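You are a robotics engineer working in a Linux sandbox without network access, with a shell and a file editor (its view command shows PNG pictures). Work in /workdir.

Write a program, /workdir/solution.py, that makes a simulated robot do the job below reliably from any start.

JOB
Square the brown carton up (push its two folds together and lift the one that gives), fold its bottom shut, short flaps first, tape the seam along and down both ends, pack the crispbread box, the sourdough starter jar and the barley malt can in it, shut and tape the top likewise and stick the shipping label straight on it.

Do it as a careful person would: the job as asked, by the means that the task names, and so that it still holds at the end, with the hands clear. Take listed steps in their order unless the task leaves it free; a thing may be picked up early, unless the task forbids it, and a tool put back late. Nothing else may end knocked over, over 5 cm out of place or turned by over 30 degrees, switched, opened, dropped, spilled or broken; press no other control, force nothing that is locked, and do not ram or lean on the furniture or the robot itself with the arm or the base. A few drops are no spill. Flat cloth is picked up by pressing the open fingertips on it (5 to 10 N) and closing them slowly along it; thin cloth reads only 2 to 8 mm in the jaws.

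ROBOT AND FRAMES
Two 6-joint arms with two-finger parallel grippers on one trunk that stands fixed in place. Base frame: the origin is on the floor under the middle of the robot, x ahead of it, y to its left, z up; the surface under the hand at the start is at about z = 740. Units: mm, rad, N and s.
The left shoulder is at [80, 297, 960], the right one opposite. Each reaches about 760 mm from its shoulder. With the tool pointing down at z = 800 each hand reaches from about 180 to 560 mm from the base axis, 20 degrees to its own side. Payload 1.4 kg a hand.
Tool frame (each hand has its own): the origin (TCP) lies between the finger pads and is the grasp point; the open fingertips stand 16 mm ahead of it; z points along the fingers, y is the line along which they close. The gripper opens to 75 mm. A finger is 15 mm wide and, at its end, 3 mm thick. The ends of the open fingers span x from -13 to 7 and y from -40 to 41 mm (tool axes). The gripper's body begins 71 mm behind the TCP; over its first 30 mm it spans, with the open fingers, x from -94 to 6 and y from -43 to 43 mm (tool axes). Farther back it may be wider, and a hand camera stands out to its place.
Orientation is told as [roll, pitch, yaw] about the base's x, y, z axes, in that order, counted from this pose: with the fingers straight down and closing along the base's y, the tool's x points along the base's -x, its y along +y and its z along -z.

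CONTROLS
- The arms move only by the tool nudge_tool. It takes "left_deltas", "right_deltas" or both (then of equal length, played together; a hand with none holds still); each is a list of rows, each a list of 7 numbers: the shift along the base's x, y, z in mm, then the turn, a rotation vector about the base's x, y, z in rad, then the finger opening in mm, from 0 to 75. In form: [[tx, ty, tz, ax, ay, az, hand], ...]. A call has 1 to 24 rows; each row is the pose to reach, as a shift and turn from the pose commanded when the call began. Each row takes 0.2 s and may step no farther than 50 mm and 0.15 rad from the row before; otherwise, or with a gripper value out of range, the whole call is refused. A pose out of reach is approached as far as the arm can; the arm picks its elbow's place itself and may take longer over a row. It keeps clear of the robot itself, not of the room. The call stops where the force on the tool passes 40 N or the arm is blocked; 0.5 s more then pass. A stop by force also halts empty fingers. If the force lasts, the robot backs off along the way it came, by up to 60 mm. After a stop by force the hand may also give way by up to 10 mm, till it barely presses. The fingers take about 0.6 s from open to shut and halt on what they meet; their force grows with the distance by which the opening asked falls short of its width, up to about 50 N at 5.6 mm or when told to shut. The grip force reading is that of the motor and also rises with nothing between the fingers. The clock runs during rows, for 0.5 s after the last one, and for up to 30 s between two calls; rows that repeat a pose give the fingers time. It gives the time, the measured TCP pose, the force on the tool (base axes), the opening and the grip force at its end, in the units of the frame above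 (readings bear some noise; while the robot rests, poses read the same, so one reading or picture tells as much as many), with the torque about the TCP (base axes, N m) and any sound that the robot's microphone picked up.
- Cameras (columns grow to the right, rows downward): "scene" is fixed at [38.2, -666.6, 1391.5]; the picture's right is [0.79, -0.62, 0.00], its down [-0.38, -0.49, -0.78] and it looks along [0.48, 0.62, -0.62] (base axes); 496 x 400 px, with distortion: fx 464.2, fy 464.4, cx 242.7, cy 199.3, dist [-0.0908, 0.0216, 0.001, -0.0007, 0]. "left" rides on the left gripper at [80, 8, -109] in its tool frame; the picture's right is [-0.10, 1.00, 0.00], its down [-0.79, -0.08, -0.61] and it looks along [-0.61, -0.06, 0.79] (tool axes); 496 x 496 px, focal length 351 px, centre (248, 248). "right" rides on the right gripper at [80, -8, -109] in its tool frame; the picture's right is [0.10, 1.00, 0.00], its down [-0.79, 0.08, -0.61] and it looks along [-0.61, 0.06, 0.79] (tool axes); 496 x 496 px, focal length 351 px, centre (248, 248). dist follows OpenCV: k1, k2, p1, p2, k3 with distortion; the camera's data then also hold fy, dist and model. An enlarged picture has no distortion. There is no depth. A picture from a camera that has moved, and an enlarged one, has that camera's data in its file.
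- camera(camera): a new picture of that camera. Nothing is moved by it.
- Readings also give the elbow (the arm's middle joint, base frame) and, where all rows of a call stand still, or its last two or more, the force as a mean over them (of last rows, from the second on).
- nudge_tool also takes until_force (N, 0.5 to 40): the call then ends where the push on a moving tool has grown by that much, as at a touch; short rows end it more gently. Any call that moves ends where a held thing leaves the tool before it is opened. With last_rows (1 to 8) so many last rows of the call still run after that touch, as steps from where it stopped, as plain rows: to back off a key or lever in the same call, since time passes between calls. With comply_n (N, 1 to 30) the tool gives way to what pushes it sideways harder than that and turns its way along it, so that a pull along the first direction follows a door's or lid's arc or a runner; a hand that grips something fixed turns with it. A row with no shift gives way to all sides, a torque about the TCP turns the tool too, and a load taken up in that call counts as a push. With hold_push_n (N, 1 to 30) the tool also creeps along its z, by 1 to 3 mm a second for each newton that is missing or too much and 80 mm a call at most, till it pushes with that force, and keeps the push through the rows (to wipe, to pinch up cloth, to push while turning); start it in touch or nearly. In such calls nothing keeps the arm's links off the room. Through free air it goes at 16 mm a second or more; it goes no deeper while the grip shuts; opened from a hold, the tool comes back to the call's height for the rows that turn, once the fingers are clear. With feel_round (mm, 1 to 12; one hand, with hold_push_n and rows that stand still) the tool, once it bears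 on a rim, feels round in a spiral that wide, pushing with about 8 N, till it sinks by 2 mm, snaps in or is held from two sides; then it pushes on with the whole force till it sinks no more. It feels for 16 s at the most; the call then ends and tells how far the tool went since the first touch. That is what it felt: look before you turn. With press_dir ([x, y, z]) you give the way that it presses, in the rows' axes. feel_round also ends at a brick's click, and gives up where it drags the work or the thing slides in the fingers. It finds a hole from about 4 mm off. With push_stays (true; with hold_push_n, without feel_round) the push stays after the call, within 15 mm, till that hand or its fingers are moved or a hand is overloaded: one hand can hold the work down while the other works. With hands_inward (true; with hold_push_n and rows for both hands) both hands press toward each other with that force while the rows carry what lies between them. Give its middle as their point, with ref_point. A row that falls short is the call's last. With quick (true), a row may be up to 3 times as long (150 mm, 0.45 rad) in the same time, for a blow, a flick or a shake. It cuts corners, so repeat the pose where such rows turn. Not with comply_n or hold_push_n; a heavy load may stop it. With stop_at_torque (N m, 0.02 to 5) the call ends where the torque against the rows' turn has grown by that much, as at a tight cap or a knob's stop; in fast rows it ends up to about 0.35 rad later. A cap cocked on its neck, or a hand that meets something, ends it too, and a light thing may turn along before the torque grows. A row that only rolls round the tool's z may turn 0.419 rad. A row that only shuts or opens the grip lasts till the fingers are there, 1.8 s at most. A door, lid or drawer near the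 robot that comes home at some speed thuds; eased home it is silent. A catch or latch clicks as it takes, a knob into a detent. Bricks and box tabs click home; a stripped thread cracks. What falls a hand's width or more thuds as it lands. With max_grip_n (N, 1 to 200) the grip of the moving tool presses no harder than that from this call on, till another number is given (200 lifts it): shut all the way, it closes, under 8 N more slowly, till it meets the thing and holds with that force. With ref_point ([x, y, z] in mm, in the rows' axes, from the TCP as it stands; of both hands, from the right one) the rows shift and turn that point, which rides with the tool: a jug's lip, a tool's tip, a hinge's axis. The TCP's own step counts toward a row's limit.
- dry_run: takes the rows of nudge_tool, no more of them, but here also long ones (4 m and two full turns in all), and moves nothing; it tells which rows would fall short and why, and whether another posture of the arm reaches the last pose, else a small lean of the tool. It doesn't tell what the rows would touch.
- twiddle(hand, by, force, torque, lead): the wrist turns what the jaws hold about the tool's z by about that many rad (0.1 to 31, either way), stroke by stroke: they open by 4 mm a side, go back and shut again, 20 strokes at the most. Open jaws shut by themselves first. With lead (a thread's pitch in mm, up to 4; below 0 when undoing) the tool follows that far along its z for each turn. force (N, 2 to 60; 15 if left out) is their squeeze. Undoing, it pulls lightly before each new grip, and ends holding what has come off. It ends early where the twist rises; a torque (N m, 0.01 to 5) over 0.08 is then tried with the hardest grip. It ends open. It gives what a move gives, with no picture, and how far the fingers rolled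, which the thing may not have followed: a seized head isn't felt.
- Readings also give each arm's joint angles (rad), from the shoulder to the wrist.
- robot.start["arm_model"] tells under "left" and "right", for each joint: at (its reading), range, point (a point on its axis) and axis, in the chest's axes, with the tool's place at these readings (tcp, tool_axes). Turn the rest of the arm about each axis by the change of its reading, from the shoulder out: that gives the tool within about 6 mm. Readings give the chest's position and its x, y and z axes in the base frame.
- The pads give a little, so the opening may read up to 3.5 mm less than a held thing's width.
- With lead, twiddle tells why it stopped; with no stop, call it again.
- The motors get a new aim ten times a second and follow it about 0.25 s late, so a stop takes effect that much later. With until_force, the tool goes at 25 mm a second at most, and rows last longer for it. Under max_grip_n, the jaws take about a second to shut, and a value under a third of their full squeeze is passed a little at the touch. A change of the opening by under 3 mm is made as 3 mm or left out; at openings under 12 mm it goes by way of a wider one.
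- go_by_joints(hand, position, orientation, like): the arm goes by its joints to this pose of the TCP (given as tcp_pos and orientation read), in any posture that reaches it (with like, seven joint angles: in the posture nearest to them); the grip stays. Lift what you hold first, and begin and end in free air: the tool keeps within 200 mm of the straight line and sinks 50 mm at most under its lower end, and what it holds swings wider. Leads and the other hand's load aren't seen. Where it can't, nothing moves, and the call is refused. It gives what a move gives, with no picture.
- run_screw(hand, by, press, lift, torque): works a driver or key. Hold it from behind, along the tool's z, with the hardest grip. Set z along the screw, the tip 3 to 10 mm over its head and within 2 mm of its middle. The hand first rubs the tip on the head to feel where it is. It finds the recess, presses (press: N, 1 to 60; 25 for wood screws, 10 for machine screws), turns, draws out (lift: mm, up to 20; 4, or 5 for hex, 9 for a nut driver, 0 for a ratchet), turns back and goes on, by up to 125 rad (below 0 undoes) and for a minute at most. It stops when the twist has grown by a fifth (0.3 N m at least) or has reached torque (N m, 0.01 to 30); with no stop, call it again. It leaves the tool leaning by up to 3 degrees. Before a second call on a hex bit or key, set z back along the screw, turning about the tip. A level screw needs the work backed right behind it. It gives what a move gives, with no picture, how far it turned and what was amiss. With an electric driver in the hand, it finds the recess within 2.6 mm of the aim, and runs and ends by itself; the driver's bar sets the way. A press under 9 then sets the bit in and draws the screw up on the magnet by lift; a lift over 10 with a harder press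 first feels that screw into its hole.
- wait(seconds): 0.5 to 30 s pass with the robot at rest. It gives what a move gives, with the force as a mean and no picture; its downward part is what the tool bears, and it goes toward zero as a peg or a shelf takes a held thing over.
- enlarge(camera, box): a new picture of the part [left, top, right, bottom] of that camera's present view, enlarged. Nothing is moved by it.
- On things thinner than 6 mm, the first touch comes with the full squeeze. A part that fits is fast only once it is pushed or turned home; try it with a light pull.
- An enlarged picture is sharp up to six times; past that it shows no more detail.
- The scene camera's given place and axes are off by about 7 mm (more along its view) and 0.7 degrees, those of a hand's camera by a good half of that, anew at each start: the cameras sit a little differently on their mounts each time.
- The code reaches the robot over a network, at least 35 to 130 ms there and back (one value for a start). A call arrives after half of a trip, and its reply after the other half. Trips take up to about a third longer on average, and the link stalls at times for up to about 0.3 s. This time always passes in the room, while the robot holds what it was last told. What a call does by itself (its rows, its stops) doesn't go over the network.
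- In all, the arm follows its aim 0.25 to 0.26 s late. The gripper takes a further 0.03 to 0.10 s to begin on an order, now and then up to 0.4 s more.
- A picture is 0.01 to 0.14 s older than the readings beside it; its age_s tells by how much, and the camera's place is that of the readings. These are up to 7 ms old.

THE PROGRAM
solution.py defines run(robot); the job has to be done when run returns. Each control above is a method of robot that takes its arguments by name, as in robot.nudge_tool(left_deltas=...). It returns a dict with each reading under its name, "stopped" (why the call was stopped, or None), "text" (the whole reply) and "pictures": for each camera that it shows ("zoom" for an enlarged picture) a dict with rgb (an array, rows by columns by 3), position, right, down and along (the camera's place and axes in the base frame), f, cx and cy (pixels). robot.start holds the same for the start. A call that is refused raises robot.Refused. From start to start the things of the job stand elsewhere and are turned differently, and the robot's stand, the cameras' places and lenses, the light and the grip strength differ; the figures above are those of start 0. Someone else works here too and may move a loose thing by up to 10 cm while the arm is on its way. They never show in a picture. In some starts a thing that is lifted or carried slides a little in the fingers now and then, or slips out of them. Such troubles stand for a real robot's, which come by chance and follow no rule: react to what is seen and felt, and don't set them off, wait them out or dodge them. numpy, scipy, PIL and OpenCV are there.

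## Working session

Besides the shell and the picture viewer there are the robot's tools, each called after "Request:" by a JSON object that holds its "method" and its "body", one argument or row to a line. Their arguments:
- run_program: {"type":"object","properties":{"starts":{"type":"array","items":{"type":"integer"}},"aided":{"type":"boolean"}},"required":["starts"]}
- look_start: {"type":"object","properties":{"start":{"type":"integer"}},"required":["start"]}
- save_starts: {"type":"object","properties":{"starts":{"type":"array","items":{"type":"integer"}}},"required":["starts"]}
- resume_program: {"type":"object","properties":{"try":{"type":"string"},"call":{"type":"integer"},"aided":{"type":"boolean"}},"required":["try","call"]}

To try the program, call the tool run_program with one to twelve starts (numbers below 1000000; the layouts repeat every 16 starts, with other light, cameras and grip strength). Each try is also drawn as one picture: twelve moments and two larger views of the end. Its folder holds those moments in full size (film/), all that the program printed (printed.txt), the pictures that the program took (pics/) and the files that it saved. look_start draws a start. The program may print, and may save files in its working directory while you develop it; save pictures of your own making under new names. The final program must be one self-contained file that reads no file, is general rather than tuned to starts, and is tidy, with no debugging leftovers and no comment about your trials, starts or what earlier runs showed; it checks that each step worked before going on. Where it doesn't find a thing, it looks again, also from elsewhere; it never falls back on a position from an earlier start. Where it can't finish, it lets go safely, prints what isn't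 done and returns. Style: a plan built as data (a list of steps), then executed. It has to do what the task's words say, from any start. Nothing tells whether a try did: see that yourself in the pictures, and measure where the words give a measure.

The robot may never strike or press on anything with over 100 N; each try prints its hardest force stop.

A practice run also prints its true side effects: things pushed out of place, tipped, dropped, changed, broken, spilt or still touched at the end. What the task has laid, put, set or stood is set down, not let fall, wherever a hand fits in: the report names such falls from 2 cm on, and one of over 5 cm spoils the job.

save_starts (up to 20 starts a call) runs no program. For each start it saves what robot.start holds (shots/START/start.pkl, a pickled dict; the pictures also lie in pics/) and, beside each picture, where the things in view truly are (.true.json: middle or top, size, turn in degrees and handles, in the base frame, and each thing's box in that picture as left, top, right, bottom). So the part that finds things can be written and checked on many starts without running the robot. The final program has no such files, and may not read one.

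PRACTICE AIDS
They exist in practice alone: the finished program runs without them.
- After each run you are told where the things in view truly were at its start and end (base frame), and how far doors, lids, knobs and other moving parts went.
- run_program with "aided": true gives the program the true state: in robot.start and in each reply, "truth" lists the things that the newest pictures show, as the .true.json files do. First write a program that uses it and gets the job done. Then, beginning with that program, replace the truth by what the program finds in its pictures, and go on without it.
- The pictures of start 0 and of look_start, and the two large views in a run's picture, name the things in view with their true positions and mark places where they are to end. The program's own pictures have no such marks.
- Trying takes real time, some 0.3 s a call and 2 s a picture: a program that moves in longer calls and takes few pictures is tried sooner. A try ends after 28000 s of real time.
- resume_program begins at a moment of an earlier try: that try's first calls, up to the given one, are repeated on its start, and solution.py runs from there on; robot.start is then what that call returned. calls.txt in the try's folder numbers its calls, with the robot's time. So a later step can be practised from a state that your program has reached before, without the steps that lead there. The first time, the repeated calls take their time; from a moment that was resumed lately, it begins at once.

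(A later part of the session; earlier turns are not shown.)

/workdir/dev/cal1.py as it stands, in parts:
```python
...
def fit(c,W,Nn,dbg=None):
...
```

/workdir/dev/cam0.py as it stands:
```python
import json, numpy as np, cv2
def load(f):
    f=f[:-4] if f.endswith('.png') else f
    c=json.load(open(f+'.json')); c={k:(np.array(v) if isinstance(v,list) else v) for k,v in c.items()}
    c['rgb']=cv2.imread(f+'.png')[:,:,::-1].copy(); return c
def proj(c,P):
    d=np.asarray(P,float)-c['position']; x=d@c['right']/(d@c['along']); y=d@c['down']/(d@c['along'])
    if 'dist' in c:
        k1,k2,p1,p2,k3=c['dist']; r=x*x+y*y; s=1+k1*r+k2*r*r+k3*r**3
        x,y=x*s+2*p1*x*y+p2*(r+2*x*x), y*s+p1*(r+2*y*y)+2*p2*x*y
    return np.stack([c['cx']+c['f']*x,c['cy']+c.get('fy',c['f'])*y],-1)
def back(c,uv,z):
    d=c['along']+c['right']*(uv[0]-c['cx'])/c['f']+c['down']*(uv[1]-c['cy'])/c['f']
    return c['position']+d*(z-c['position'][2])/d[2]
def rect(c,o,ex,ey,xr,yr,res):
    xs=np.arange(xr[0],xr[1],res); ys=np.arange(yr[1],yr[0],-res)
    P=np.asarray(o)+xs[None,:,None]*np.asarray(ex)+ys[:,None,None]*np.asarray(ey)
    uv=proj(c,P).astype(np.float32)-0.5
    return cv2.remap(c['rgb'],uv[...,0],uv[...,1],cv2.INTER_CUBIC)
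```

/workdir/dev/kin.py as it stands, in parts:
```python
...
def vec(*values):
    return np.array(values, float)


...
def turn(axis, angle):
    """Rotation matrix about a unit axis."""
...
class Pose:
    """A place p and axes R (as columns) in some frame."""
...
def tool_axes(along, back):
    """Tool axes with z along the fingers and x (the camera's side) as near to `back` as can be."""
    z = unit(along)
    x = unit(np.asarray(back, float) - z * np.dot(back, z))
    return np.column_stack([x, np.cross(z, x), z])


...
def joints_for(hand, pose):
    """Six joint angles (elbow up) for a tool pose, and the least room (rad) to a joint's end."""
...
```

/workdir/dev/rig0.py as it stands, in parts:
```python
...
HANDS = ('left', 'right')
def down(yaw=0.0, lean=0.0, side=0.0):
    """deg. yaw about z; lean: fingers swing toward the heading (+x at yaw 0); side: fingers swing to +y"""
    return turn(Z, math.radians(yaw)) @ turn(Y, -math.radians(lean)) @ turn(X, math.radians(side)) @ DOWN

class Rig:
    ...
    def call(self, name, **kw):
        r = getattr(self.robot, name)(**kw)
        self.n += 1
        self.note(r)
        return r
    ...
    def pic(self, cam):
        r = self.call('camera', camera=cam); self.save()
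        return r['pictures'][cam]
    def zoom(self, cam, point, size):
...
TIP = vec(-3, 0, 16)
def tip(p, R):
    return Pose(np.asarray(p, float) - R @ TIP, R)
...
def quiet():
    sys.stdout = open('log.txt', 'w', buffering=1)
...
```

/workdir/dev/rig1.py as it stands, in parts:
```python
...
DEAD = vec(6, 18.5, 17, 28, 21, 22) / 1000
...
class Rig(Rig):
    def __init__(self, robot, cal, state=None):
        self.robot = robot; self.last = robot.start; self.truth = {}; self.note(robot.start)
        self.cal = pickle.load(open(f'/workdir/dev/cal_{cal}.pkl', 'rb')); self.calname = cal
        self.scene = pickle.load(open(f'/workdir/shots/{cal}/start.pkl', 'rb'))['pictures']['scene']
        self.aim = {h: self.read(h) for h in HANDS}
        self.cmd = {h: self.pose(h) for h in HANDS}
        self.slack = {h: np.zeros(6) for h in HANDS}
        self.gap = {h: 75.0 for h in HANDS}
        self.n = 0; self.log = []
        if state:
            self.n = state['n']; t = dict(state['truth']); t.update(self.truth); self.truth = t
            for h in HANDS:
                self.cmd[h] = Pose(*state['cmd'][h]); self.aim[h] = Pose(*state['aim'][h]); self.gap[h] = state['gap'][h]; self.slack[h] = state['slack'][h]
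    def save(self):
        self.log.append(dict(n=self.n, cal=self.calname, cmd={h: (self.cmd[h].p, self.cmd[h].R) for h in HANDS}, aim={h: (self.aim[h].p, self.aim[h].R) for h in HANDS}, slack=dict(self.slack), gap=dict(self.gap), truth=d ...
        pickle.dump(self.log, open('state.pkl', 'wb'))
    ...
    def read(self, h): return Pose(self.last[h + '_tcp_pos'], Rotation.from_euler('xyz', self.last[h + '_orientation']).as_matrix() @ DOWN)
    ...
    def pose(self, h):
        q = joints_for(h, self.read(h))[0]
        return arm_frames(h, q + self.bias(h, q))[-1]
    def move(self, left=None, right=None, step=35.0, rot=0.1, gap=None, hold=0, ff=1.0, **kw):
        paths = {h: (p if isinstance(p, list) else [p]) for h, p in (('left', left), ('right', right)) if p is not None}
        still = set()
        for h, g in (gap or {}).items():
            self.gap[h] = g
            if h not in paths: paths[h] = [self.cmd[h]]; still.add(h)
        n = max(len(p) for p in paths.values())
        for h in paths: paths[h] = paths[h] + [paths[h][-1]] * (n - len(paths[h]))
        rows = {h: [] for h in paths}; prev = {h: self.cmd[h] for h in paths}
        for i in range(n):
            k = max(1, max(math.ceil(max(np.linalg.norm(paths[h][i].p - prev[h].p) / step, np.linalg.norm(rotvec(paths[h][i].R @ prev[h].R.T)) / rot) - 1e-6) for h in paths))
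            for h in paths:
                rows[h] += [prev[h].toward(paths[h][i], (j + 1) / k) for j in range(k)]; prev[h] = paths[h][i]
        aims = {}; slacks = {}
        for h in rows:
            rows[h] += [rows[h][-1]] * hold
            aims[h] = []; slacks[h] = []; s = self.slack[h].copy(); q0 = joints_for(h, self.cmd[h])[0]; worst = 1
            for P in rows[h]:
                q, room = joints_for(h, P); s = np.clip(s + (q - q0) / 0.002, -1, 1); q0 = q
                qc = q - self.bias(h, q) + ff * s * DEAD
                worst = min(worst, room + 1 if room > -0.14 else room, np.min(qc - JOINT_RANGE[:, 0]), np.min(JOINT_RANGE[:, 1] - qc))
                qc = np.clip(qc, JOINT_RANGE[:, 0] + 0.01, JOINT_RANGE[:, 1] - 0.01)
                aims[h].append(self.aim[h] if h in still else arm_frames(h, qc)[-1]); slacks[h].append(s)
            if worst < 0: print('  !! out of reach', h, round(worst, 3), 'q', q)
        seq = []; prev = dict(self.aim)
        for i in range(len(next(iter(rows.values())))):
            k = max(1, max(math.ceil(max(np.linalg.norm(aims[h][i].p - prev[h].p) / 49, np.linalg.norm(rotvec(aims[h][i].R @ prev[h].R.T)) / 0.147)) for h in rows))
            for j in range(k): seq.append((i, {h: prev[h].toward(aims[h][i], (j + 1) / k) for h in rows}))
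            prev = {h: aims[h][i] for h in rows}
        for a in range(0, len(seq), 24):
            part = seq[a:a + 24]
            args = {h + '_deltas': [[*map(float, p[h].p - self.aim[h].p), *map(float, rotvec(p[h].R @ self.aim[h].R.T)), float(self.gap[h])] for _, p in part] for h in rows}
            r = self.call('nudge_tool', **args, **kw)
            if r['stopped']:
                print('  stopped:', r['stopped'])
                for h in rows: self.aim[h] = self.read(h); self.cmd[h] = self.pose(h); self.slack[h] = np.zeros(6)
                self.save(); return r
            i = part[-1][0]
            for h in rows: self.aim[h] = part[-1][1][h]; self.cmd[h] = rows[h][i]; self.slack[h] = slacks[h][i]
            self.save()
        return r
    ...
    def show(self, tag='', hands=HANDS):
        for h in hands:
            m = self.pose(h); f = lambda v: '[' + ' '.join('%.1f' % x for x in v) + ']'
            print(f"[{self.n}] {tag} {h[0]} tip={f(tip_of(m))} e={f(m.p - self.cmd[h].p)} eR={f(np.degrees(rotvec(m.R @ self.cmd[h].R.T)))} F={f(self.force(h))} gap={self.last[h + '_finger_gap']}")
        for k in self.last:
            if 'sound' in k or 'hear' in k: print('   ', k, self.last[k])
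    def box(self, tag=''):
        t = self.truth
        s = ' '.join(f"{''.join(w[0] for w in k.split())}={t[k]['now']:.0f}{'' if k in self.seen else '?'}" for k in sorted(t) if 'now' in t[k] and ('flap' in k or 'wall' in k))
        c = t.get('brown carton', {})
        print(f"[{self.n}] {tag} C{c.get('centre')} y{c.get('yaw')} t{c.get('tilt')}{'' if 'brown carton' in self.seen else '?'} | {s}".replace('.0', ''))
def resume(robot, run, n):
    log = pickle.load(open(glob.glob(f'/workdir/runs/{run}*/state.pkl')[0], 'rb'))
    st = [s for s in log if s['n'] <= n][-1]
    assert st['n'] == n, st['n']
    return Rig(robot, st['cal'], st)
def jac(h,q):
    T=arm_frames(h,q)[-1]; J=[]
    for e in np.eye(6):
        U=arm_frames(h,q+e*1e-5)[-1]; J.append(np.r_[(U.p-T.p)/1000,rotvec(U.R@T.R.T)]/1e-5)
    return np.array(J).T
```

```bash
cd /workdir; dev/l; cat $(ls -dt runs/*|head -1)/calls.txt
```

```text
/workdir/runs/010_start4
10 None 10.8 ["left joints allow a turn about the tool's z of: [2.094, -2.094]", "right joints allow a turn about the tool's z of: [1.92, -2.269]"]
[7]  l tip=[437.3 189.7 743.3] e=[-2.7 -0.7 1.6] eR=[-0.3 1.8 2.5] F=[-3.5 11.5 12.9] gap=0.0
[7]  r tip=[450.7 -172.9 744.5] e=[0.4 -7.0 -5.0] eR=[-2.8 0.6 -2.8] F=[1.7 -8.7 2.8] gap=0.0
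[7]  CNone yNone tNone? | bbf=0 btf=0 bw=178 fbf=0 ftf=0 lbf=0 ltf=0 lw=2
15 None 12.5 ["left joints allow a turn about the tool's z of: [2.094, -2.094]", "right joints allow a turn about the tool's z of: [1.92, -2.269]"]
[8]  l tip=[437.6 188.5 743.1] e=[-2.5 -2.3 1.6] eR=[0.6 2.5 4.0] F=[-8.1 16.5 18.2] gap=0.0
[8]  r tip=[451.1 -171.9 744.2] e=[0.6 -5.4 -5.1] eR=[-4.4 0.9 -4.1] F=[0.0 -12.6 5.9] gap=0.0
[8]  CNone yNone tNone? | bbf=0 btf=0 bw=178 fbf=0 ftf=0 lbf=0 ltf=0 lw=2
20 None 14.3 ["left joints allow a turn about the tool's z of: [2.269, -1.92]", "right joints allow a turn about the tool's z of: [1.745, -2.443]"]
[9]  l tip=[442.4 187.4 743.0] e=[1.9 -4.2 1.8] eR=[3.4 1.9 5.6] F=[-8.7 18.8 20.7] gap=0.0
[9]  r tip=[451.0 -171.5 744.0] e=[0.5 -4.4 -4.9] eR=[-6.7 1.3 -5.7] F=[-3.5 -16.4 10.0] gap=0.0
[9]  CNone yNone tNone? | bbf=0 btf=0 bw=178 fbf=0 ftf=0 lbf=0 ltf=0 lw=2
25 None 16.1 ["left joints allow a turn about the tool's z of: [2.269, -1.92]", "right joints allow a turn about the tool's z of: [1.745, -2.443]"]
[10]  l tip=[450.9 185.8 743.2] e=[9.9 -6.7 2.2] eR=[6.8 0.3 7.6] F=[-6.2 15.6 9.6] gap=0.0
[10]  r tip=[451.0 -170.5 743.8] e=[0.4 -2.4 -4.7] eR=[-9.7 1.5 -7.4] F=[-6.4 -20.1 15.4] gap=0.0
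[10]  CNone yNone tNone? | bbf=0 btf=0 bw=178 fbf=0 ftf=0 lbf=0 ltf=0 lw=2
30 stopped in row 5 (left hand): the force on the tool passed its limit at 41 N (the readings are from after the stop); the commanded pose is now the measured one 17.6 ["left joints allow a turn about the tool's z of: [2.269, -1.92]", "right joints allow a turn about the tool's z of: [1.745, -2.443]", 'stops so far: 1, the hardest at 41 N', 'stopped in row 5 (left hand): the force on the tool passed its limit at 41 N (the readings are from after the stop); the commanded pose is now the measured one']
[11]  l tip=[455.0 189.0 743.6] e=[13.7 -4.3 2.8] eR=[9.0 0.1 9.7] F=[-5.8 6.3 9.0] gap=0.0
[11]  r tip=[451.2 -174.6 743.3] e=[0.4 -5.8 -4.9] eR=[-12.3 1.7 -9.1] F=[0.0 0.3 0.4] gap=0.0
[11]  CNone yNone tNone? | bbf=0 btf=0 bw=178 fbf=0 ftf=0 lbf=0 ltf=0 lw=2
30 None 19.4 ["left joints allow a turn about the tool's z of: [2.269, -1.92]", "right joints allow a turn about the tool's z of: [1.745, -2.443]", 'stops so far: 1, the hardest at 41 N']
[12]  l tip=[455.4 187.7 743.9] e=[13.9 -6.9 3.5] eR=[13.5 -0.1 12.1] F=[-9.7 13.1 15.3] gap=0.0
[12]  r tip=[451.2 -173.2 743.1] e=[0.4 -3.2 -4.7] eR=[-16.3 1.9 -10.6] F=[-5.2 -11.8 10.2] gap=0.0
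[12]  CNone yNone tNone? | bbf=0 btf=0 bw=178 fbf=0 ftf=0 lbf=0 ltf=0 lw=2
20.360849380493164
1 1.2 s go_by_joints
2 2.5 s go_by_joints
3 4.3 s nudge_tool
4 5.8 s nudge_tool
5 7.8 s nudge_tool
6 8.9 s nudge_tool
7 10.8 s nudge_tool
8 12.5 s nudge_tool
9 14.3 s nudge_tool
10 16.1 s nudge_tool
11 17.6 s nudge_tool
12 19.4 s nudge_tool
13 19.4 s enlarge
```

```bash
cd /workdir; python3 - <<'EOF'
s=open('dev/rig1.py').read()
s=s.replace("hold=0, ff=1.0, **kw):","hold=0, ff=1.0, push=None, **kw):")
s=s.replace("        self.n = 0; self.log = []\n","        self.n = 0; self.log = []; self.load = {h: np.zeros(6) for h in HANDS}\n")
s=s.replace("self.slack[h] = state['slack'][h]\n","self.slack[h] = state['slack'][h]\n            self.load = state.get('load', self.load)\n")
s=s.replace("slack=dict(self.slack),","slack=dict(self.slack), load=dict(self.load),")
s=s.replace("""        n = max(len(p) for p in paths.values())
""","""        load0 = dict(self.load)
        for h, f in (push or {}).items():
            paths.setdefault(h, [self.cmd[h]]); still.discard(h)
            at = paths[h][-1].R @ TIP if len(f) == 3 else None
            self.load[h] = np.r_[f, np.cross(at, f) / 1000] if len(f) == 3 else np.array(f, float)
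        n = max(len(p) for p in paths.values())
""")
s=s.replace("""            for P in rows[h]:
""","""            for i, P in enumerate(rows[h]):
                w = load0[h] + (self.load[h] - load0[h]) * (i + 1) / len(rows[h])
""")
s=s.replace("+ ff * s * DEAD\n","+ ff * s * DEAD + (jac(h, q).T @ w / KP if w.any() else 0)\n")
s=s.replace("FLEX =","KP = vec(80, 80, 80, 10, 10, 10)\nFLEX =")
s=s.replace("self.slack[h] = np.zeros(6)\n                self.save()","self.slack[h] = np.zeros(6); self.load[h] = np.zeros(6)\n                self.save()")
s+='''
def qerr(g,h): return (joints_for(h,g.pose(h))[0]-joints_for(h,g.cmd[h])[0])*1000
'''
open('dev/rig1.py','w').write(s)
EOF
cat > solution.py <<'EOF'
import sys; sys.path.insert(0,'/workdir/dev')
from rig1 import *
def run(robot):
    quiet(); g=resume(robot,'009',5); t0=time.time()
    RL=down(0,30,-35); RR=down(0,20,35)
    g.move(right=tip((450,-173,750),RR),step=4); g.show()
    for f in (6,12,18,24,30,35):
        g.move(push={'left':vec(0,-f,0),'right':vec(0,f,0.6)},hold=4); g.show(f); g.box(); print(qerr(g,'left'),qerr(g,'right'))
        if g.truth['left wall']['now']>10: break
    g.zoom('scene',(445,0,780),600); g.pic('right')
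    print(time.time()-t0)
EOF
```

```text
(no output)
```

Request:
{"method": "resume_program", "body": {
  "try": "009_start4",
  "call": 5,
  "aided": true
}}

```text
start 4: the program ran to its end; ended at 18 s after 9 calls; force stops 0; side effects: pk carton is still touched; pk carton right is still touched; pk carton back is still touched; pk carton left is still touched; picture: runs/011_start4/film.png
truly, at the start (base frame, mm): crispbread box middle [374.0, 374.0, 773.0], turned -178.0 degrees; brown carton inside top [400.0, 75.0, 818.0], turned -90.0 degrees; sourdough starter jar middle [333.0, -216.0, 776.0], turned -179.0 degrees; barley malt can middle [304.0, -420.0, 775.0], turned 76.0 degrees; shipping label middle [520.0, 345.0, 815.0], turned -90.0 degrees; brown carton back bottom flap middle [356.0, -75.0, 751.0], turned to 0.0 degrees (shut 90.0, open 0.0); brown carton front bottom flap middle [356.0, 75.0, 742.0], turned to 0.0 degrees (shut 90.0, open 0.0); brown carton back wall middle [445.0, -75.0, 751.0], turned to 178.0 degrees (shut 90.0, open 0.0); brown carton left bottom flap middle [360.0, 110.0, 748.0], turned to 0.0 degrees (shut 90.0, open 0.0); brown carton left wall middle [445.0, 110.0, 748.0], turned to 2.0 degrees (shut 90.0, open 0.0); brown carton back top flap middle [534.0, -75.0, 751.0], turned to 0.0 degrees (shut 90.0, open 0.0); brown carton left top flap middle [530.0, 110.0, 748.0], turned to 0.0 degrees (shut 90.0, open 0.0); brown carton front top flap middle [534.0, 75.0, 742.0], turned to 0.0 degrees (shut 90.0, open 0.0); label feeder middle [546.0, 345.0, 777.0], turned -90.0 degrees; bakery door lever middle [139.0, 586.0, 1021.0], turned to -0.0 degrees (shut 0.0, open 40.0)
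truly, at the end (base frame, mm): crispbread box middle [374.0, 374.0, 773.0], turned -178.0 degrees; brown carton inside top [402.0, 81.0, 818.0], turned -91.0 degrees; sourdough starter jar middle [333.0, -216.0, 776.0], turned -179.0 degrees; barley malt can middle [304.0, -420.0, 775.0], turned 76.0 degrees; shipping label middle [520.0, 345.0, 815.0], turned -90.0 degrees; brown carton right wall middle [444.0, -105.0, 745.0], turned to 2.2 degrees (shut 90.0, open 0.0); brown carton left wall middle [447.0, 116.0, 748.0], turned to 2.2 degrees (shut 90.0, open 0.0); brown carton left bottom flap middle [362.0, 117.0, 748.0], turned to 0.0 degrees (shut 90.0, open 0.0); brown carton back wall middle [445.0, -69.0, 751.0], turned to 177.8 degrees (shut 90.0, open 0.0); brown carton left top flap middle [532.0, 115.0, 748.0], turned to 0.0 degrees (shut 90.0, open 0.0); brown carton front bottom flap middle [357.0, 82.0, 742.0], turned to 0.0 degrees (shut 90.0, open 0.0); brown carton back bottom flap middle [356.0, -68.0, 751.0], turned to 0.0 degrees (shut 90.0, open 0.0); brown carton back top flap middle [533.0, -70.0, 751.0], turned to 0.0 degrees (shut 90.0, open 0.0); brown carton front top flap middle [535.0, 80.0, 742.0], turned to 0.0 degrees (shut 90.0, open 0.0); label feeder middle [546.0, 345.0, 777.0], turned -90.0 degrees; red tape gun middle [589.0, -336.0, 769.0], turned 10.0 degrees
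truly, parts that move: brown carton back bottom flap turns from 90 (shut) to 0 (open) degrees: 0 at the start, 0 to 0 on the way, 0 at the end; brown carton front bottom flap turns from 90 (shut) to 0 (open) degrees: 0 at the start, 0 to 0 on the way, 0 at the end; brown carton back wall turns from 90 (shut) to 0 (open) degrees: 178 at the start, 177.8 to 178 on the way, 177.8 at the end; brown carton left bottom flap turns from 90 (shut) to 0 (open) degrees: 0 at the start, 0 to 0 on the way, 0 at the end; brown carton left wall turns from 90 (shut) to 0 (open) degrees: 2 at the start, 2 to 2.2 on the way, 2.2 at the end; brown carton back top flap turns from 90 (shut) to 0 (open) degrees: 0 at the start, 0 to 0 on the way, 0 at the end; brown carton left top flap turns from 90 (shut) to 0 (open) degrees: 0 at the start, 0 to 0 on the way, 0 at the end; brown carton front top flap turns from 90 (shut) to 0 (open) degrees: 0 at the start, 0 to 0 on the way, 0 at the end
```

```bash
cd /workdir; dev/l
```

```text
/workdir/runs/011_start4
[6]  l tip=[436.9 191.2 743.3] e=[-3.1 1.0 1.4] eR=[-0.0 0.8 1.0] F=[-2.0 3.5 7.1] gap=0.0
[6]  r tip=[448.0 -175.6 747.5] e=[-2.0 -2.4 -2.4] eR=[-0.3 0.3 -0.7] F=[3.8 -1.0 -1.9] gap=0.0
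[7] 6 l tip=[437.0 189.2 744.2] e=[-3.0 -0.9 2.3] eR=[-0.3 0.7 0.9] F=[-2.6 8.8 6.9] gap=0.0
[7] 6 r tip=[446.0 -173.0 747.5] e=[-4.0 0.1 -2.5] eR=[0.1 0.7 -0.6] F=[1.8 -5.5 -2.0] gap=0.0
[7]  CNone yNone tNone? | bbf=0 btf=0 bw=178 fbf=0 ftf=0 lbf=0 ltf=0 lw=2
[  1.76 -13.16  12.77   0.26   3.49  21.97] [ 0.46  0.01 14.53 -9.29  2.22 12.45]
[8] 12 l tip=[436.9 187.5 744.6] e=[-3.1 -2.5 2.6] eR=[-0.6 0.7 0.7] F=[-1.7 13.8 8.7] gap=0.0
[8] 12 r tip=[445.5 -171.4 748.1] e=[-4.4 1.6 -1.9] eR=[0.3 0.7 -0.2] F=[1.9 -10.8 -2.1] gap=0.0
[8]  CNone yNone tNone? | bbf=0 btf=0 bw=178 fbf=0 ftf=0 lbf=0 ltf=0 lw=2
[  4.32 -12.22  11.59  -0.28  -0.67  23.51] [ 2.62 -0.05 13.68 -7.81 -3.33 10.68]
[9] 18 l tip=[436.9 185.5 745.4] e=[-3.0 -4.4 3.3] eR=[-0.9 0.6 0.5] F=[-0.9 19.5 6.2] gap=0.0
[9] 18 r tip=[444.8 -170.0 748.6] e=[-5.1 2.9 -1.4] eR=[0.5 0.7 -0.1] F=[3.9 -17.9 -2.7] gap=0.0
[9]  CNone yNone tNone? | bbf=0 btf=0 bw=178 fbf=0 ftf=0 lbf=0 ltf=0 lw=2
[  7.46 -12.36  12.49  -5.22  -5.44  27.64] [ 4.67 -1.22 15.28 -8.73 -7.29 10.98]
[10] 24 l tip=[437.3 183.7 746.1] e=[-2.7 -6.1 4.0] eR=[-1.3 0.5 0.4] F=[-2.1 23.6 6.1] gap=0.0
[10] 24 r tip=[444.2 -168.6 749.1] e=[-5.6 4.2 -0.9] eR=[0.8 0.8 0.2] F=[2.0 -23.7 -1.4] gap=0.0
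[10]  CNone yNone tNone? | bbf=0 btf=0 bw=178 fbf=0 ftf=0 lbf=0 ltf=0 lw=2
[  9.67 -11.86  11.92  -8.86 -10.69  30.86] [  6.28  -0.52  13.36  -5.25 -12.84   9.77]
[11] 30 l tip=[437.3 181.7 746.7] e=[-2.7 -8.1 4.5] eR=[-1.6 0.4 0.3] F=[-3.4 28.1 6.3] gap=0.0
[11] 30 r tip=[443.8 -167.4 749.7] e=[-6.0 5.4 -0.3] eR=[1.0 0.8 0.5] F=[2.6 -30.1 -1.3] gap=0.0
[11]  CNone yNone tNone? | bbf=0 btf=0 bw=178 fbf=0 ftf=0 lbf=0 ltf=0 lw=2
[ 12.94 -11.38  13.36 -15.69 -14.81  36.16] [  8.41  -1.13  12.52  -2.94 -16.41   7.81]
[12] 35 l tip=[437.8 180.0 747.6] e=[-2.2 -9.7 5.3] eR=[-1.9 0.2 0.1] F=[-1.8 33.0 6.2] gap=0.0
[12] 35 r tip=[443.0 -166.3 750.2] e=[-6.7 6.4 0.1] eR=[1.2 0.9 0.7] F=[1.9 -34.2 -0.7] gap=0.0
[12]  CNone yNone tNone? | bbf=0 btf=0 bw=178 fbf=0 ftf=0 lbf=0 ltf=0 lw=2
[ 15.44 -11.23  13.37 -21.24 -19.41  38.67] [  9.64  -1.2   11.58   0.7  -21.08   6.09]
25.68026900291443
```

```bash
cd /workdir; cat > solution.py <<'EOF'
import sys; sys.path.insert(0,'/workdir/dev')
from rig1 import *
def run(robot):
    quiet(); g=resume(robot,'011',11); t0=time.time()
    RL=down(0,30,-35); RR=down(0,20,35)
    for z in (756,762,770,780,795):
        g.move(right=tip((450,-173,z),RR),step=2); g.show(z); g.box(); print(g.truth['right wall']['centre'],g.truth['back wall']['centre'])
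        if g.truth['left wall']['now']>10: break
    g.zoom('scene',(445,0,780),600); g.pic('right')
    print(time.time()-t0)
EOF
```

```text
(no output)
```

Request:
{"method": "resume_program", "body": {
  "try": "011_start4",
  "call": 11,
  "aided": true
}}

```text
start 4: the program ran to its end; ended at 21 s after 5 calls; force stops 0; side effects: pk carton is still touched; pk carton right is still touched; pk carton left is still touched; picture: runs/012_start4/film.png
truly, at the start (base frame, mm): crispbread box middle [374.0, 374.0, 773.0], turned -178.0 degrees; brown carton inside top [400.0, 75.0, 818.0], turned -90.0 degrees; sourdough starter jar middle [333.0, -216.0, 776.0], turned -179.0 degrees; barley malt can middle [304.0, -420.0, 775.0], turned 76.0 degrees; shipping label middle [520.0, 345.0, 815.0], turned -90.0 degrees; brown carton back bottom flap middle [356.0, -75.0, 751.0], turned to 0.0 degrees (shut 90.0, open 0.0); brown carton front bottom flap middle [356.0, 75.0, 742.0], turned to 0.0 degrees (shut 90.0, open 0.0); brown carton back wall middle [445.0, -75.0, 751.0], turned to 178.0 degrees (shut 90.0, open 0.0); brown carton left bottom flap middle [360.0, 110.0, 748.0], turned to 0.0 degrees (shut 90.0, open 0.0); brown carton left wall middle [445.0, 110.0, 748.0], turned to 2.0 degrees (shut 90.0, open 0.0); brown carton back top flap middle [534.0, -75.0, 751.0], turned to 0.0 degrees (shut 90.0, open 0.0); brown carton left top flap middle [530.0, 110.0, 748.0], turned to 0.0 degrees (shut 90.0, open 0.0); brown carton front top flap middle [534.0, 75.0, 742.0], turned to 0.0 degrees (shut 90.0, open 0.0); label feeder middle [546.0, 345.0, 777.0], turned -90.0 degrees; bakery door lever middle [139.0, 586.0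, 1021.0], turned to -0.0 degrees (shut 0.0, open 40.0)
truly, at the end (base frame, mm): brown carton middle [448.0, 80.0, 742.0], turned -89.0 degrees; crispbread box middle [374.0, 374.0, 773.0], turned -178.0 degrees; brown carton inside top [403.0, 80.0, 818.0], turned -89.0 degrees; sourdough starter jar middle [333.0, -216.0, 776.0], turned -179.0 degrees; barley malt can middle [304.0, -420.0, 775.0], turned 76.0 degrees; shipping label middle [520.0, 345.0, 815.0], turned -90.0 degrees; brown carton left wall middle [447.0, 118.0, 761.0], turned to 12.2 degrees (shut 90.0, open 0.0); brown carton right wall middle [452.0, -103.0, 758.0], turned to 12.2 degrees (shut 90.0, open 0.0); brown carton left bottom flap middle [362.0, 116.0, 761.0], turned to 0.0 degrees (shut 90.0, open 0.0); brown carton right bottom flap middle [367.0, -105.0, 758.0], turned to -0.0 degrees (shut 90.0, open 0.0); brown carton back wall middle [451.0, -66.0, 777.0], turned to 167.8 degrees (shut 90.0, open 0.0); brown carton left top flap middle [532.0, 119.0, 761.0], turned to 0.0 degrees (shut 90.0, open 0.0); brown carton front bottom flap middle [359.0, 79.0, 742.0], turned to 0.0 degrees (shut 90.0, open 0.0); brown carton back bottom flap middle [362.0, -68.0, 777.0], turned to 0.0 degrees (shut 90.0, open 0.0); brown carton back top flap middle [540.0, -64.0, 777.0], turned to 0.0 degrees (shut 90.0, open 0.0); label feeder middle [546.0, 345.0, 777.0], turned -90.0 degrees
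truly, parts that move: brown carton back bottom flap turns from 90 (shut) to 0 (open) degrees: 0 at the start, 0 to 0 on the way, 0 at the end; brown carton front bottom flap turns from 90 (shut) to 0 (open) degrees: 0 at the start, 0 to 0 on the way, 0 at the end; brown carton back wall turns from 90 (shut) to 0 (open) degrees: 178 at the start, 167.8 to 178 on the way, 167.8 at the end; brown carton left bottom flap turns from 90 (shut) to 0 (open) degrees: 0 at the start, 0 to 0 on the way, 0 at the end; brown carton left wall turns from 90 (shut) to 0 (open) degrees: 2 at the start, 2 to 12.2 on the way, 12.2 at the end; brown carton back top flap turns from 90 (shut) to 0 (open) degrees: 0 at the start, 0 to 0 on the way, 0 at the end; brown carton left top flap turns from 90 (shut) to 0 (open) degrees: 0 at the start, 0 to 0 on the way, 0 at the end; brown carton front top flap turns from 90 (shut) to 0 (open) degrees: 0 at the start, 0 to 0 on the way, 0 at the end
```

```bash
cd /workdir; dev/l
```

```text
/workdir/runs/012_start4
[12] 756 l tip=[437.2 181.6 746.6] e=[-2.8 -8.2 4.4] eR=[-1.6 0.4 0.3] F=[-2.8 28.6 6.4] gap=0.0
[12] 756 r tip=[443.8 -167.2 752.1] e=[-6.0 5.6 -4.0] eR=[1.0 0.8 0.5] F=[0.9 -28.5 -3.8] gap=0.0
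[12]  C[446, 81, 742] y-91 t0 | bbf=0 btf=0 bw=177 fbf=0 ftf=0? lbf=0 ltf=0 lw=3 rw=3
[444.0, -105.0, 746.0] [445.0, -69.0, 754.0]
[13] 762 l tip=[437.2 181.5 746.7] e=[-2.8 -8.3 4.5] eR=[-1.6 0.4 0.3] F=[-1.4 28.4 3.7] gap=0.0
[13] 762 r tip=[447.6 -166.6 760.9] e=[-2.2 6.1 -1.2] eR=[1.0 0.5 0.5] F=[-0.5 -28.7 -1.4] gap=0.0
[13]  C[447, 81, 742] y-90 t0 | bbf=0 btf=0 bw=174 fbf=0 ftf=0? lbf=0 ltf=0 lw=6 rw=6
[447.0, -104.0, 750.0] [447.0, -68.0, 763.0]
[14] 770 l tip=[437.1 181.4 746.6] e=[-2.9 -8.4 4.4] eR=[-1.6 0.4 0.2] F=[-1.2 28.0 3.3] gap=0.0
[14] 770 r tip=[452.9 -165.3 774.9] e=[2.9 7.3 4.5] eR=[1.5 -0.5 0.7] F=[-0.8 -28.2 -0.2] gap=0.0
[14]  C[448, 80, 742] y-89 t0 | bbf=0 btf=0 bw=168 fbf=0 ftf=0? lbf=0 ltf=0 lw=12 rw=12
[451.0, -103.0, 757.0] [451.0, -66.0, 777.0]
10.484492301940918
```

```bash
cd /workdir; cat > solution.py <<'EOF'
import sys; sys.path.insert(0,'/workdir/dev')
from rig1 import *
def run(robot):
    quiet(); g=resume(robot,'012',14); t0=time.time()
    RL=down(0,30,-35); RR=down(0,20,35)
    def P(th,r=150,out=2): 
        a=math.radians(th); return tip((450,-29-r*math.cos(a)-out,743.5+r*math.sin(a)),RR)
    for th,f in ((18,15),(28,8),(45,4),(60,3),(75,3),(90,3)):
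        g.move(right=P(th,148),push={'left':vec(0,-f,0),'right':vec(0,f,0)},step=5); g.show(th); g.box()
    g.zoom('scene',(445,0,800),600)
    g.move(right=[P(th,148) for th in (80,70,60,50,40)],push={'left':vec(0,0,0),'right':vec(0,0,0)},step=8); g.show(); g.box()
    g.call('wait',seconds=5); g.save(); g.box()
    g.zoom('scene',(445,0,800),600)
    print(time.time()-t0)
EOF
```

```text
(no output)
```

Request:
{"method": "resume_program", "body": {
  "try": "012_start4",
  "call": 14,
  "aided": true
}}

```text
start 4: the program ran to its end; ended at 43 s after 10 calls; force stops 0; side effects: pk carton left is still touched; pk carton right is still touched; picture: runs/013_start4/film.png
truly, at the start (base frame, mm): crispbread box middle [374.0, 374.0, 773.0], turned -178.0 degrees; brown carton inside top [400.0, 75.0, 818.0], turned -90.0 degrees; sourdough starter jar middle [333.0, -216.0, 776.0], turned -179.0 degrees; barley malt can middle [304.0, -420.0, 775.0], turned 76.0 degrees; shipping label middle [520.0, 345.0, 815.0], turned -90.0 degrees; brown carton back bottom flap middle [356.0, -75.0, 751.0], turned to 0.0 degrees (shut 90.0, open 0.0); brown carton front bottom flap middle [356.0, 75.0, 742.0], turned to 0.0 degrees (shut 90.0, open 0.0); brown carton back wall middle [445.0, -75.0, 751.0], turned to 178.0 degrees (shut 90.0, open 0.0); brown carton left bottom flap middle [360.0, 110.0, 748.0], turned to 0.0 degrees (shut 90.0, open 0.0); brown carton left wall middle [445.0, 110.0, 748.0], turned to 2.0 degrees (shut 90.0, open 0.0); brown carton back top flap middle [534.0, -75.0, 751.0], turned to 0.0 degrees (shut 90.0, open 0.0); brown carton left top flap middle [530.0, 110.0, 748.0], turned to 0.0 degrees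 (shut 90.0, open 0.0); brown carton front top flap middle [534.0, 75.0, 742.0], turned to 0.0 degrees (shut 90.0, open 0.0); label feeder middle [546.0, 345.0, 777.0], turned -90.0 degrees; bakery door lever middle [139.0, 586.0, 1021.0], turned to -0.0 degrees (shut 0.0, open 40.0)
truly, at the end (base frame, mm): brown carton middle [447.0, 76.0, 749.0], turned -88.0 degrees; crispbread box middle [374.0, 374.0, 773.0], turned -178.0 degrees; sourdough starter jar middle [333.0, -216.0, 776.0], turned -179.0 degrees; barley malt can middle [304.0, -420.0, 775.0], turned 76.0 degrees; shipping label middle [520.0, 345.0, 815.0], turned -90.0 degrees; brown carton left wall middle [445.0, 129.0, 792.0], turned to 35.1 degrees (shut 90.0, open 0.0); brown carton right wall middle [453.0, -93.0, 805.0], turned to 35.1 degrees (shut 90.0, open 0.0); brown carton right bottom flap middle [368.0, -95.0, 805.0], turned to 0.0 degrees (shut 90.0, open 0.0); brown carton left bottom flap middle [360.0, 126.0, 792.0], turned to 0.0 degrees (shut 90.0, open 0.0); brown carton back wall middle [451.0, -40.0, 848.0], turned to 144.9 degrees (shut 90.0, open 0.0); brown carton left top flap middle [530.0, 132.0, 792.0], turned to 0.0 degrees (shut 90.0, open 0.0); brown carton right top flap middle [538.0, -89.0, 805.0], turned to 0.0 degrees (shut 90.0, open 0.0); brown carton back bottom flap middle [362.0, -43.0, 848.0], turned to 0.0 degrees (shut 90.0, open 0.0); brown carton front bottom flap middle [358.0, 73.0, 749.0], turned to 0.0 degrees (shut 90.0, open 0.0); brown carton front top flap middle [536.0, 80.0, 749.0], turned to 0.0 degrees (shut 90.0, open 0.0); brown carton back top flap middle [540.0, -36.0, 848.0], turned to 0.0 degrees (shut 90.0, open 0.0)
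truly, parts that move: brown carton back bottom flap turns from 90 (shut) to 0 (open) degrees: 0 at the start, 0 to 0 on the way, 0 at the end; brown carton front bottom flap turns from 90 (shut) to 0 (open) degrees: 0 at the start, 0 to 0 on the way, 0 at the end; brown carton back wall turns from 90 (shut) to 0 (open) degrees: 178 at the start, 119.7 to 178 on the way, 144.9 at the end; brown carton left bottom flap turns from 90 (shut) to 0 (open) degrees: 0 at the start, 0 to 0 on the way, 0 at the end; brown carton left wall turns from 90 (shut) to 0 (open) degrees: 2 at the start, 2 to 60.3 on the way, 35.1 at the end; brown carton back top flap turns from 90 (shut) to 0 (open) degrees: 0 at the start, 0 to 0 on the way, 0 at the end; brown carton left top flap turns from 90 (shut) to 0 (open) degrees: 0 at the start, 0 to 0 on the way, 0 at the end; brown carton front top flap turns from 90 (shut) to 0 (open) degrees: 0 at the start, 0 to 0 on the way, 0 at the end
```

```bash
cd /workdir; dev/l; dev/mont.py last zoom
```

```text
/workdir/runs/013_start4
[15] 18 l tip=[437.2 185.7 745.3] e=[-2.8 -4.2 3.2] eR=[-0.9 0.5 0.4] F=[0.3 14.6 4.1] gap=0.0
[15] 18 r tip=[454.7 -164.0 793.5] e=[4.6 7.4 3.9] eR=[1.6 -1.0 0.3] F=[0.0 -13.4 -1.8] gap=0.0
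[15]  C[448, 80, 742] y-89 t0 | bbf=0? btf=0 bw=160 fbf=0 ftf=0 lbf=0 ltf=0 lw=20 rw=20
[16] 28 l tip=[436.5 186.2 744.3] e=[-3.4 -3.7 2.2] eR=[-0.8 0.6 0.4] F=[-0.8 8.1 4.2] gap=0.0
[16] 28 r tip=[451.1 -152.2 815.6] e=[1.2 9.1 2.3] eR=[2.0 -0.0 0.3] F=[1.8 -6.3 -1.6] gap=0.0
[16]  C[446, 77, 742] y-89 t0 | bbf=0? btf=0 bw=147 fbf=0 ftf=0 lbf=0 ltf=0 lw=33 rw=33
[17] 45 l tip=[436.7 187.5 744.0] e=[-3.3 -2.5 2.0] eR=[-0.7 0.6 0.5] F=[-1.9 6.3 6.0] gap=0.0
[17] 45 r tip=[448.3 -133.3 847.2] e=[-1.6 2.1 -1.1] eR=[1.3 0.7 -0.1] F=[0.1 -3.9 -2.3] gap=0.0
[17]  C[445, 76, 745] y-89 t1 | bbf=0? btf=0 bw=136 fbf=0 ftf=0 lbf=0 ltf=0 lw=44 rw=44
[18] 60 l tip=[436.8 187.7 744.0] e=[-3.2 -2.3 2.0] eR=[-0.7 0.7 0.6] F=[-2.0 5.2 7.0] gap=0.0
[18] 60 r tip=[448.4 -103.7 868.0] e=[-1.4 1.2 -3.7] eR=[0.7 0.9 -0.3] F=[0.1 -2.5 -2.3] gap=0.0
[18]  C[445, 76, 743] y-89 t1 | bbf=0? btf=0 bw=120 fbf=0 ftf=0 lbf=0 ltf=0 lw=60 rw=60
[19] 75 l tip=[436.8 187.7 744.0] e=[-3.2 -2.3 2.0] eR=[-0.7 0.7 0.6] F=[-1.9 5.0 6.6] gap=0.0
[19] 75 r tip=[448.2 -62.6 888.1] e=[-1.6 6.3 1.4] eR=[1.7 0.6 0.5] F=[-4.7 -3.3 -1.0] gap=0.0
[19]  C[446, 79, 771] y-89 t16 | bbf=0? btf=0 bw=126 fbf=0 ftf=0 lbf=0 ltf=0 lw=54 rw=54
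[20] 90 l tip=[436.8 187.6 744.0] e=[-3.1 -2.4 2.0] eR=[-0.8 0.7 0.7] F=[-2.4 5.2 5.6] gap=0.0
[20] 90 r tip=[451.7 -22.5 899.9] e=[1.5 8.1 8.0] eR=[1.9 -1.1 0.3] F=[-5.2 -2.4 -0.1] gap=0.0
[20]  C[449, 89, 797] y-87 t30 | bbf=0? btf=0 bw=134 fbf=0 ftf=0 lbf=0 ltf=0 lw=46 rw=46
[22]  l tip=[437.0 188.7 743.6] e=[-3.0 -1.3 1.6] eR=[-0.7 0.7 0.9] F=[-3.5 2.6 6.8] gap=0.0
[22]  r tip=[449.0 -144.9 837.9] e=[-1.0 -0.5 -0.8] eR=[-0.3 -0.3 0.2] F=[0.1 0.7 1.6] gap=0.0
[22]  C[447, 76, 750] y-88 t4 | bbf=0 btf=0 bw=145 fbf=0 ftf=0 lbf=0 ltf=0 lw=35 rbf=0 rw=35
[23]  C[447, 76, 749] y-88 t4 | bbf=0 btf=0 bw=145 fbf=0 ftf=0 lbf=0 ltf=0 lw=35 rbf=0 rw=35
48.464229345321655
/workdir/runs/013_start4 2 (992, 394)
```

View /workdir/tmp/a.png

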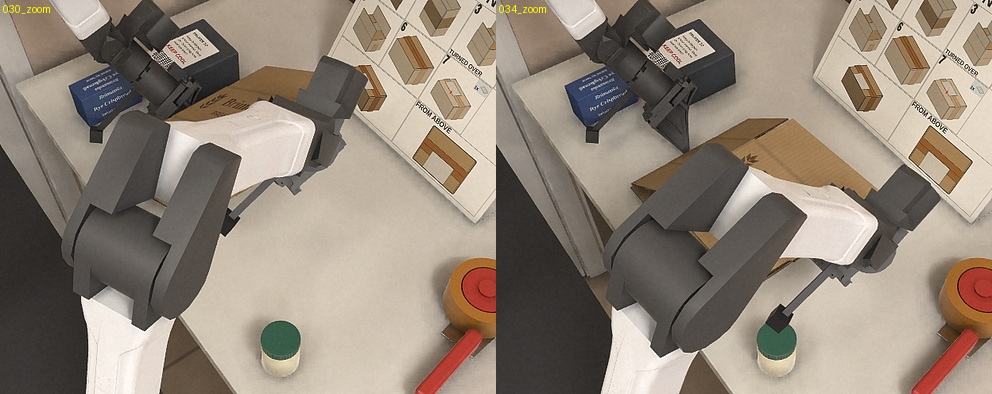

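```bash
cd /workdir
cat > tmp/t.py <<'EOF'
import sys; sys.path.insert(0,'dev')
from rig1 import *
ROLLER=vec(140,-47,0)
def grasp(alpha,ug=-75,B=False):
    a=math.radians(alpha); z=vec(math.sin(a),0,-math.cos(a)); x=vec(-math.cos(a),0,-math.sin(a))*(-1 if B else 1)
    return Pose((ug,-18.3,0),tool_axes(z,x))
def gun_at(p,s,th):
    t=math.radians(th); u=math.cos(t)*s+math.sin(t)*Z; w=np.cross(Z,s); R=np.column_stack([u,np.cross(w,u),w])
    return Pose(p-R@ROLLER,R)
if __name__=='__main__':
 for top in (845,920):
  for B in (False,True):
   for alpha in (0,20,40,55):
    res=[]
    G=grasp(alpha,-60,B)
    for hd in range(0,360,10):
      s=turn(Z,math.radians(hd))@X
      for cx in (380,430,480):
        for cy in (-100,-50,0,50):
          c=vec(cx,cy,top)
          way=[(-122,-50,-95),(-122,12,-95),(-60,12,-110),(110,12,-135),(122,-50,-140),(130,-60,-105)]
          m=min(joints_for('right',gun_at(c+s*a+Z*b,s,th)*G)[1] for a,b,th in way)
          res.append((round(m,2),hd,cx,cy))
    res.sort(reverse=True); print(top,'B' if B else 'A',alpha,[tuple(map(float,r)) for r in res[:3]])
EOF
python3 tmp/t.py
```

```text
845 A 0 [(-0.82, 200.0, 480.0, 50.0), (-0.82, 190.0, 480.0, 50.0), (-0.93, 190.0, 380.0, -100.0)]
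845 A 20 [(-0.05, 190.0, 380.0, -100.0), (-0.2, 180.0, 430.0, -50.0), (-0.21, 190.0, 380.0, 0.0)]
845 A 40 [(-0.16, 190.0, 380.0, -50.0), (-0.18, 190.0, 380.0, -100.0), (-0.19, 190.0, 380.0, 0.0)]
845 A 55 [(-0.29, 190.0, 380.0, -50.0), (-0.34, 190.0, 380.0, -100.0), (-0.37, 190.0, 380.0, 0.0)]
845 B 0 [(0.58, 130.0, 480.0, 50.0), (0.57, 120.0, 480.0, 50.0), (0.55, 130.0, 430.0, 50.0)]
845 B 20 [(0.8, 150.0, 480.0, 50.0), (0.79, 150.0, 430.0, 50.0), (0.79, 140.0, 480.0, -50.0)]
845 B 40 [(0.6, 160.0, 380.0, 0.0), (0.6, 150.0, 430.0, 0.0), (0.6, 150.0, 430.0, -50.0)]
845 B 55 [(0.39, 140.0, 380.0, -100.0), (0.37, 150.0, 380.0, -50.0), (0.36, 150.0, 380.0, -100.0)]
920 A 0 [(-0.82, 200.0, 480.0, 50.0), (-0.82, 190.0, 480.0, 50.0), (-1.0, 200.0, 430.0, 50.0)]
920 A 20 [(-0.05, 180.0, 380.0, -100.0), (-0.18, 190.0, 380.0, 0.0), (-0.2, 180.0, 430.0, -50.0)]
920 A 40 [(-0.26, 180.0, 380.0, -100.0), (-0.26, 170.0, 430.0, -100.0), (-0.3, 180.0, 380.0, -50.0)]
920 A 55 [(-0.57, 170.0, 430.0, -100.0), (-0.59, 180.0, 380.0, 50.0), (-0.59, 170.0, 430.0, -50.0)]
920 B 0 [(0.8, 130.0, 480.0, 50.0), (0.78, 130.0, 430.0, 50.0), (0.76, 120.0, 480.0, 0.0)]
920 B 20 [(0.82, 160.0, 380.0, 50.0), (0.8, 150.0, 430.0, 0.0), (0.8, 140.0, 480.0, -50.0)]
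920 B 40 [(0.47, 130.0, 430.0, -100.0), (0.46, 140.0, 380.0, 0.0), (0.46, 130.0, 430.0, -50.0)]
920 B 55 [(-0.01, 140.0, 380.0, -100.0), (-0.17, 140.0, 380.0, -50.0), (-0.17, 130.0, 380.0, -100.0)]
```

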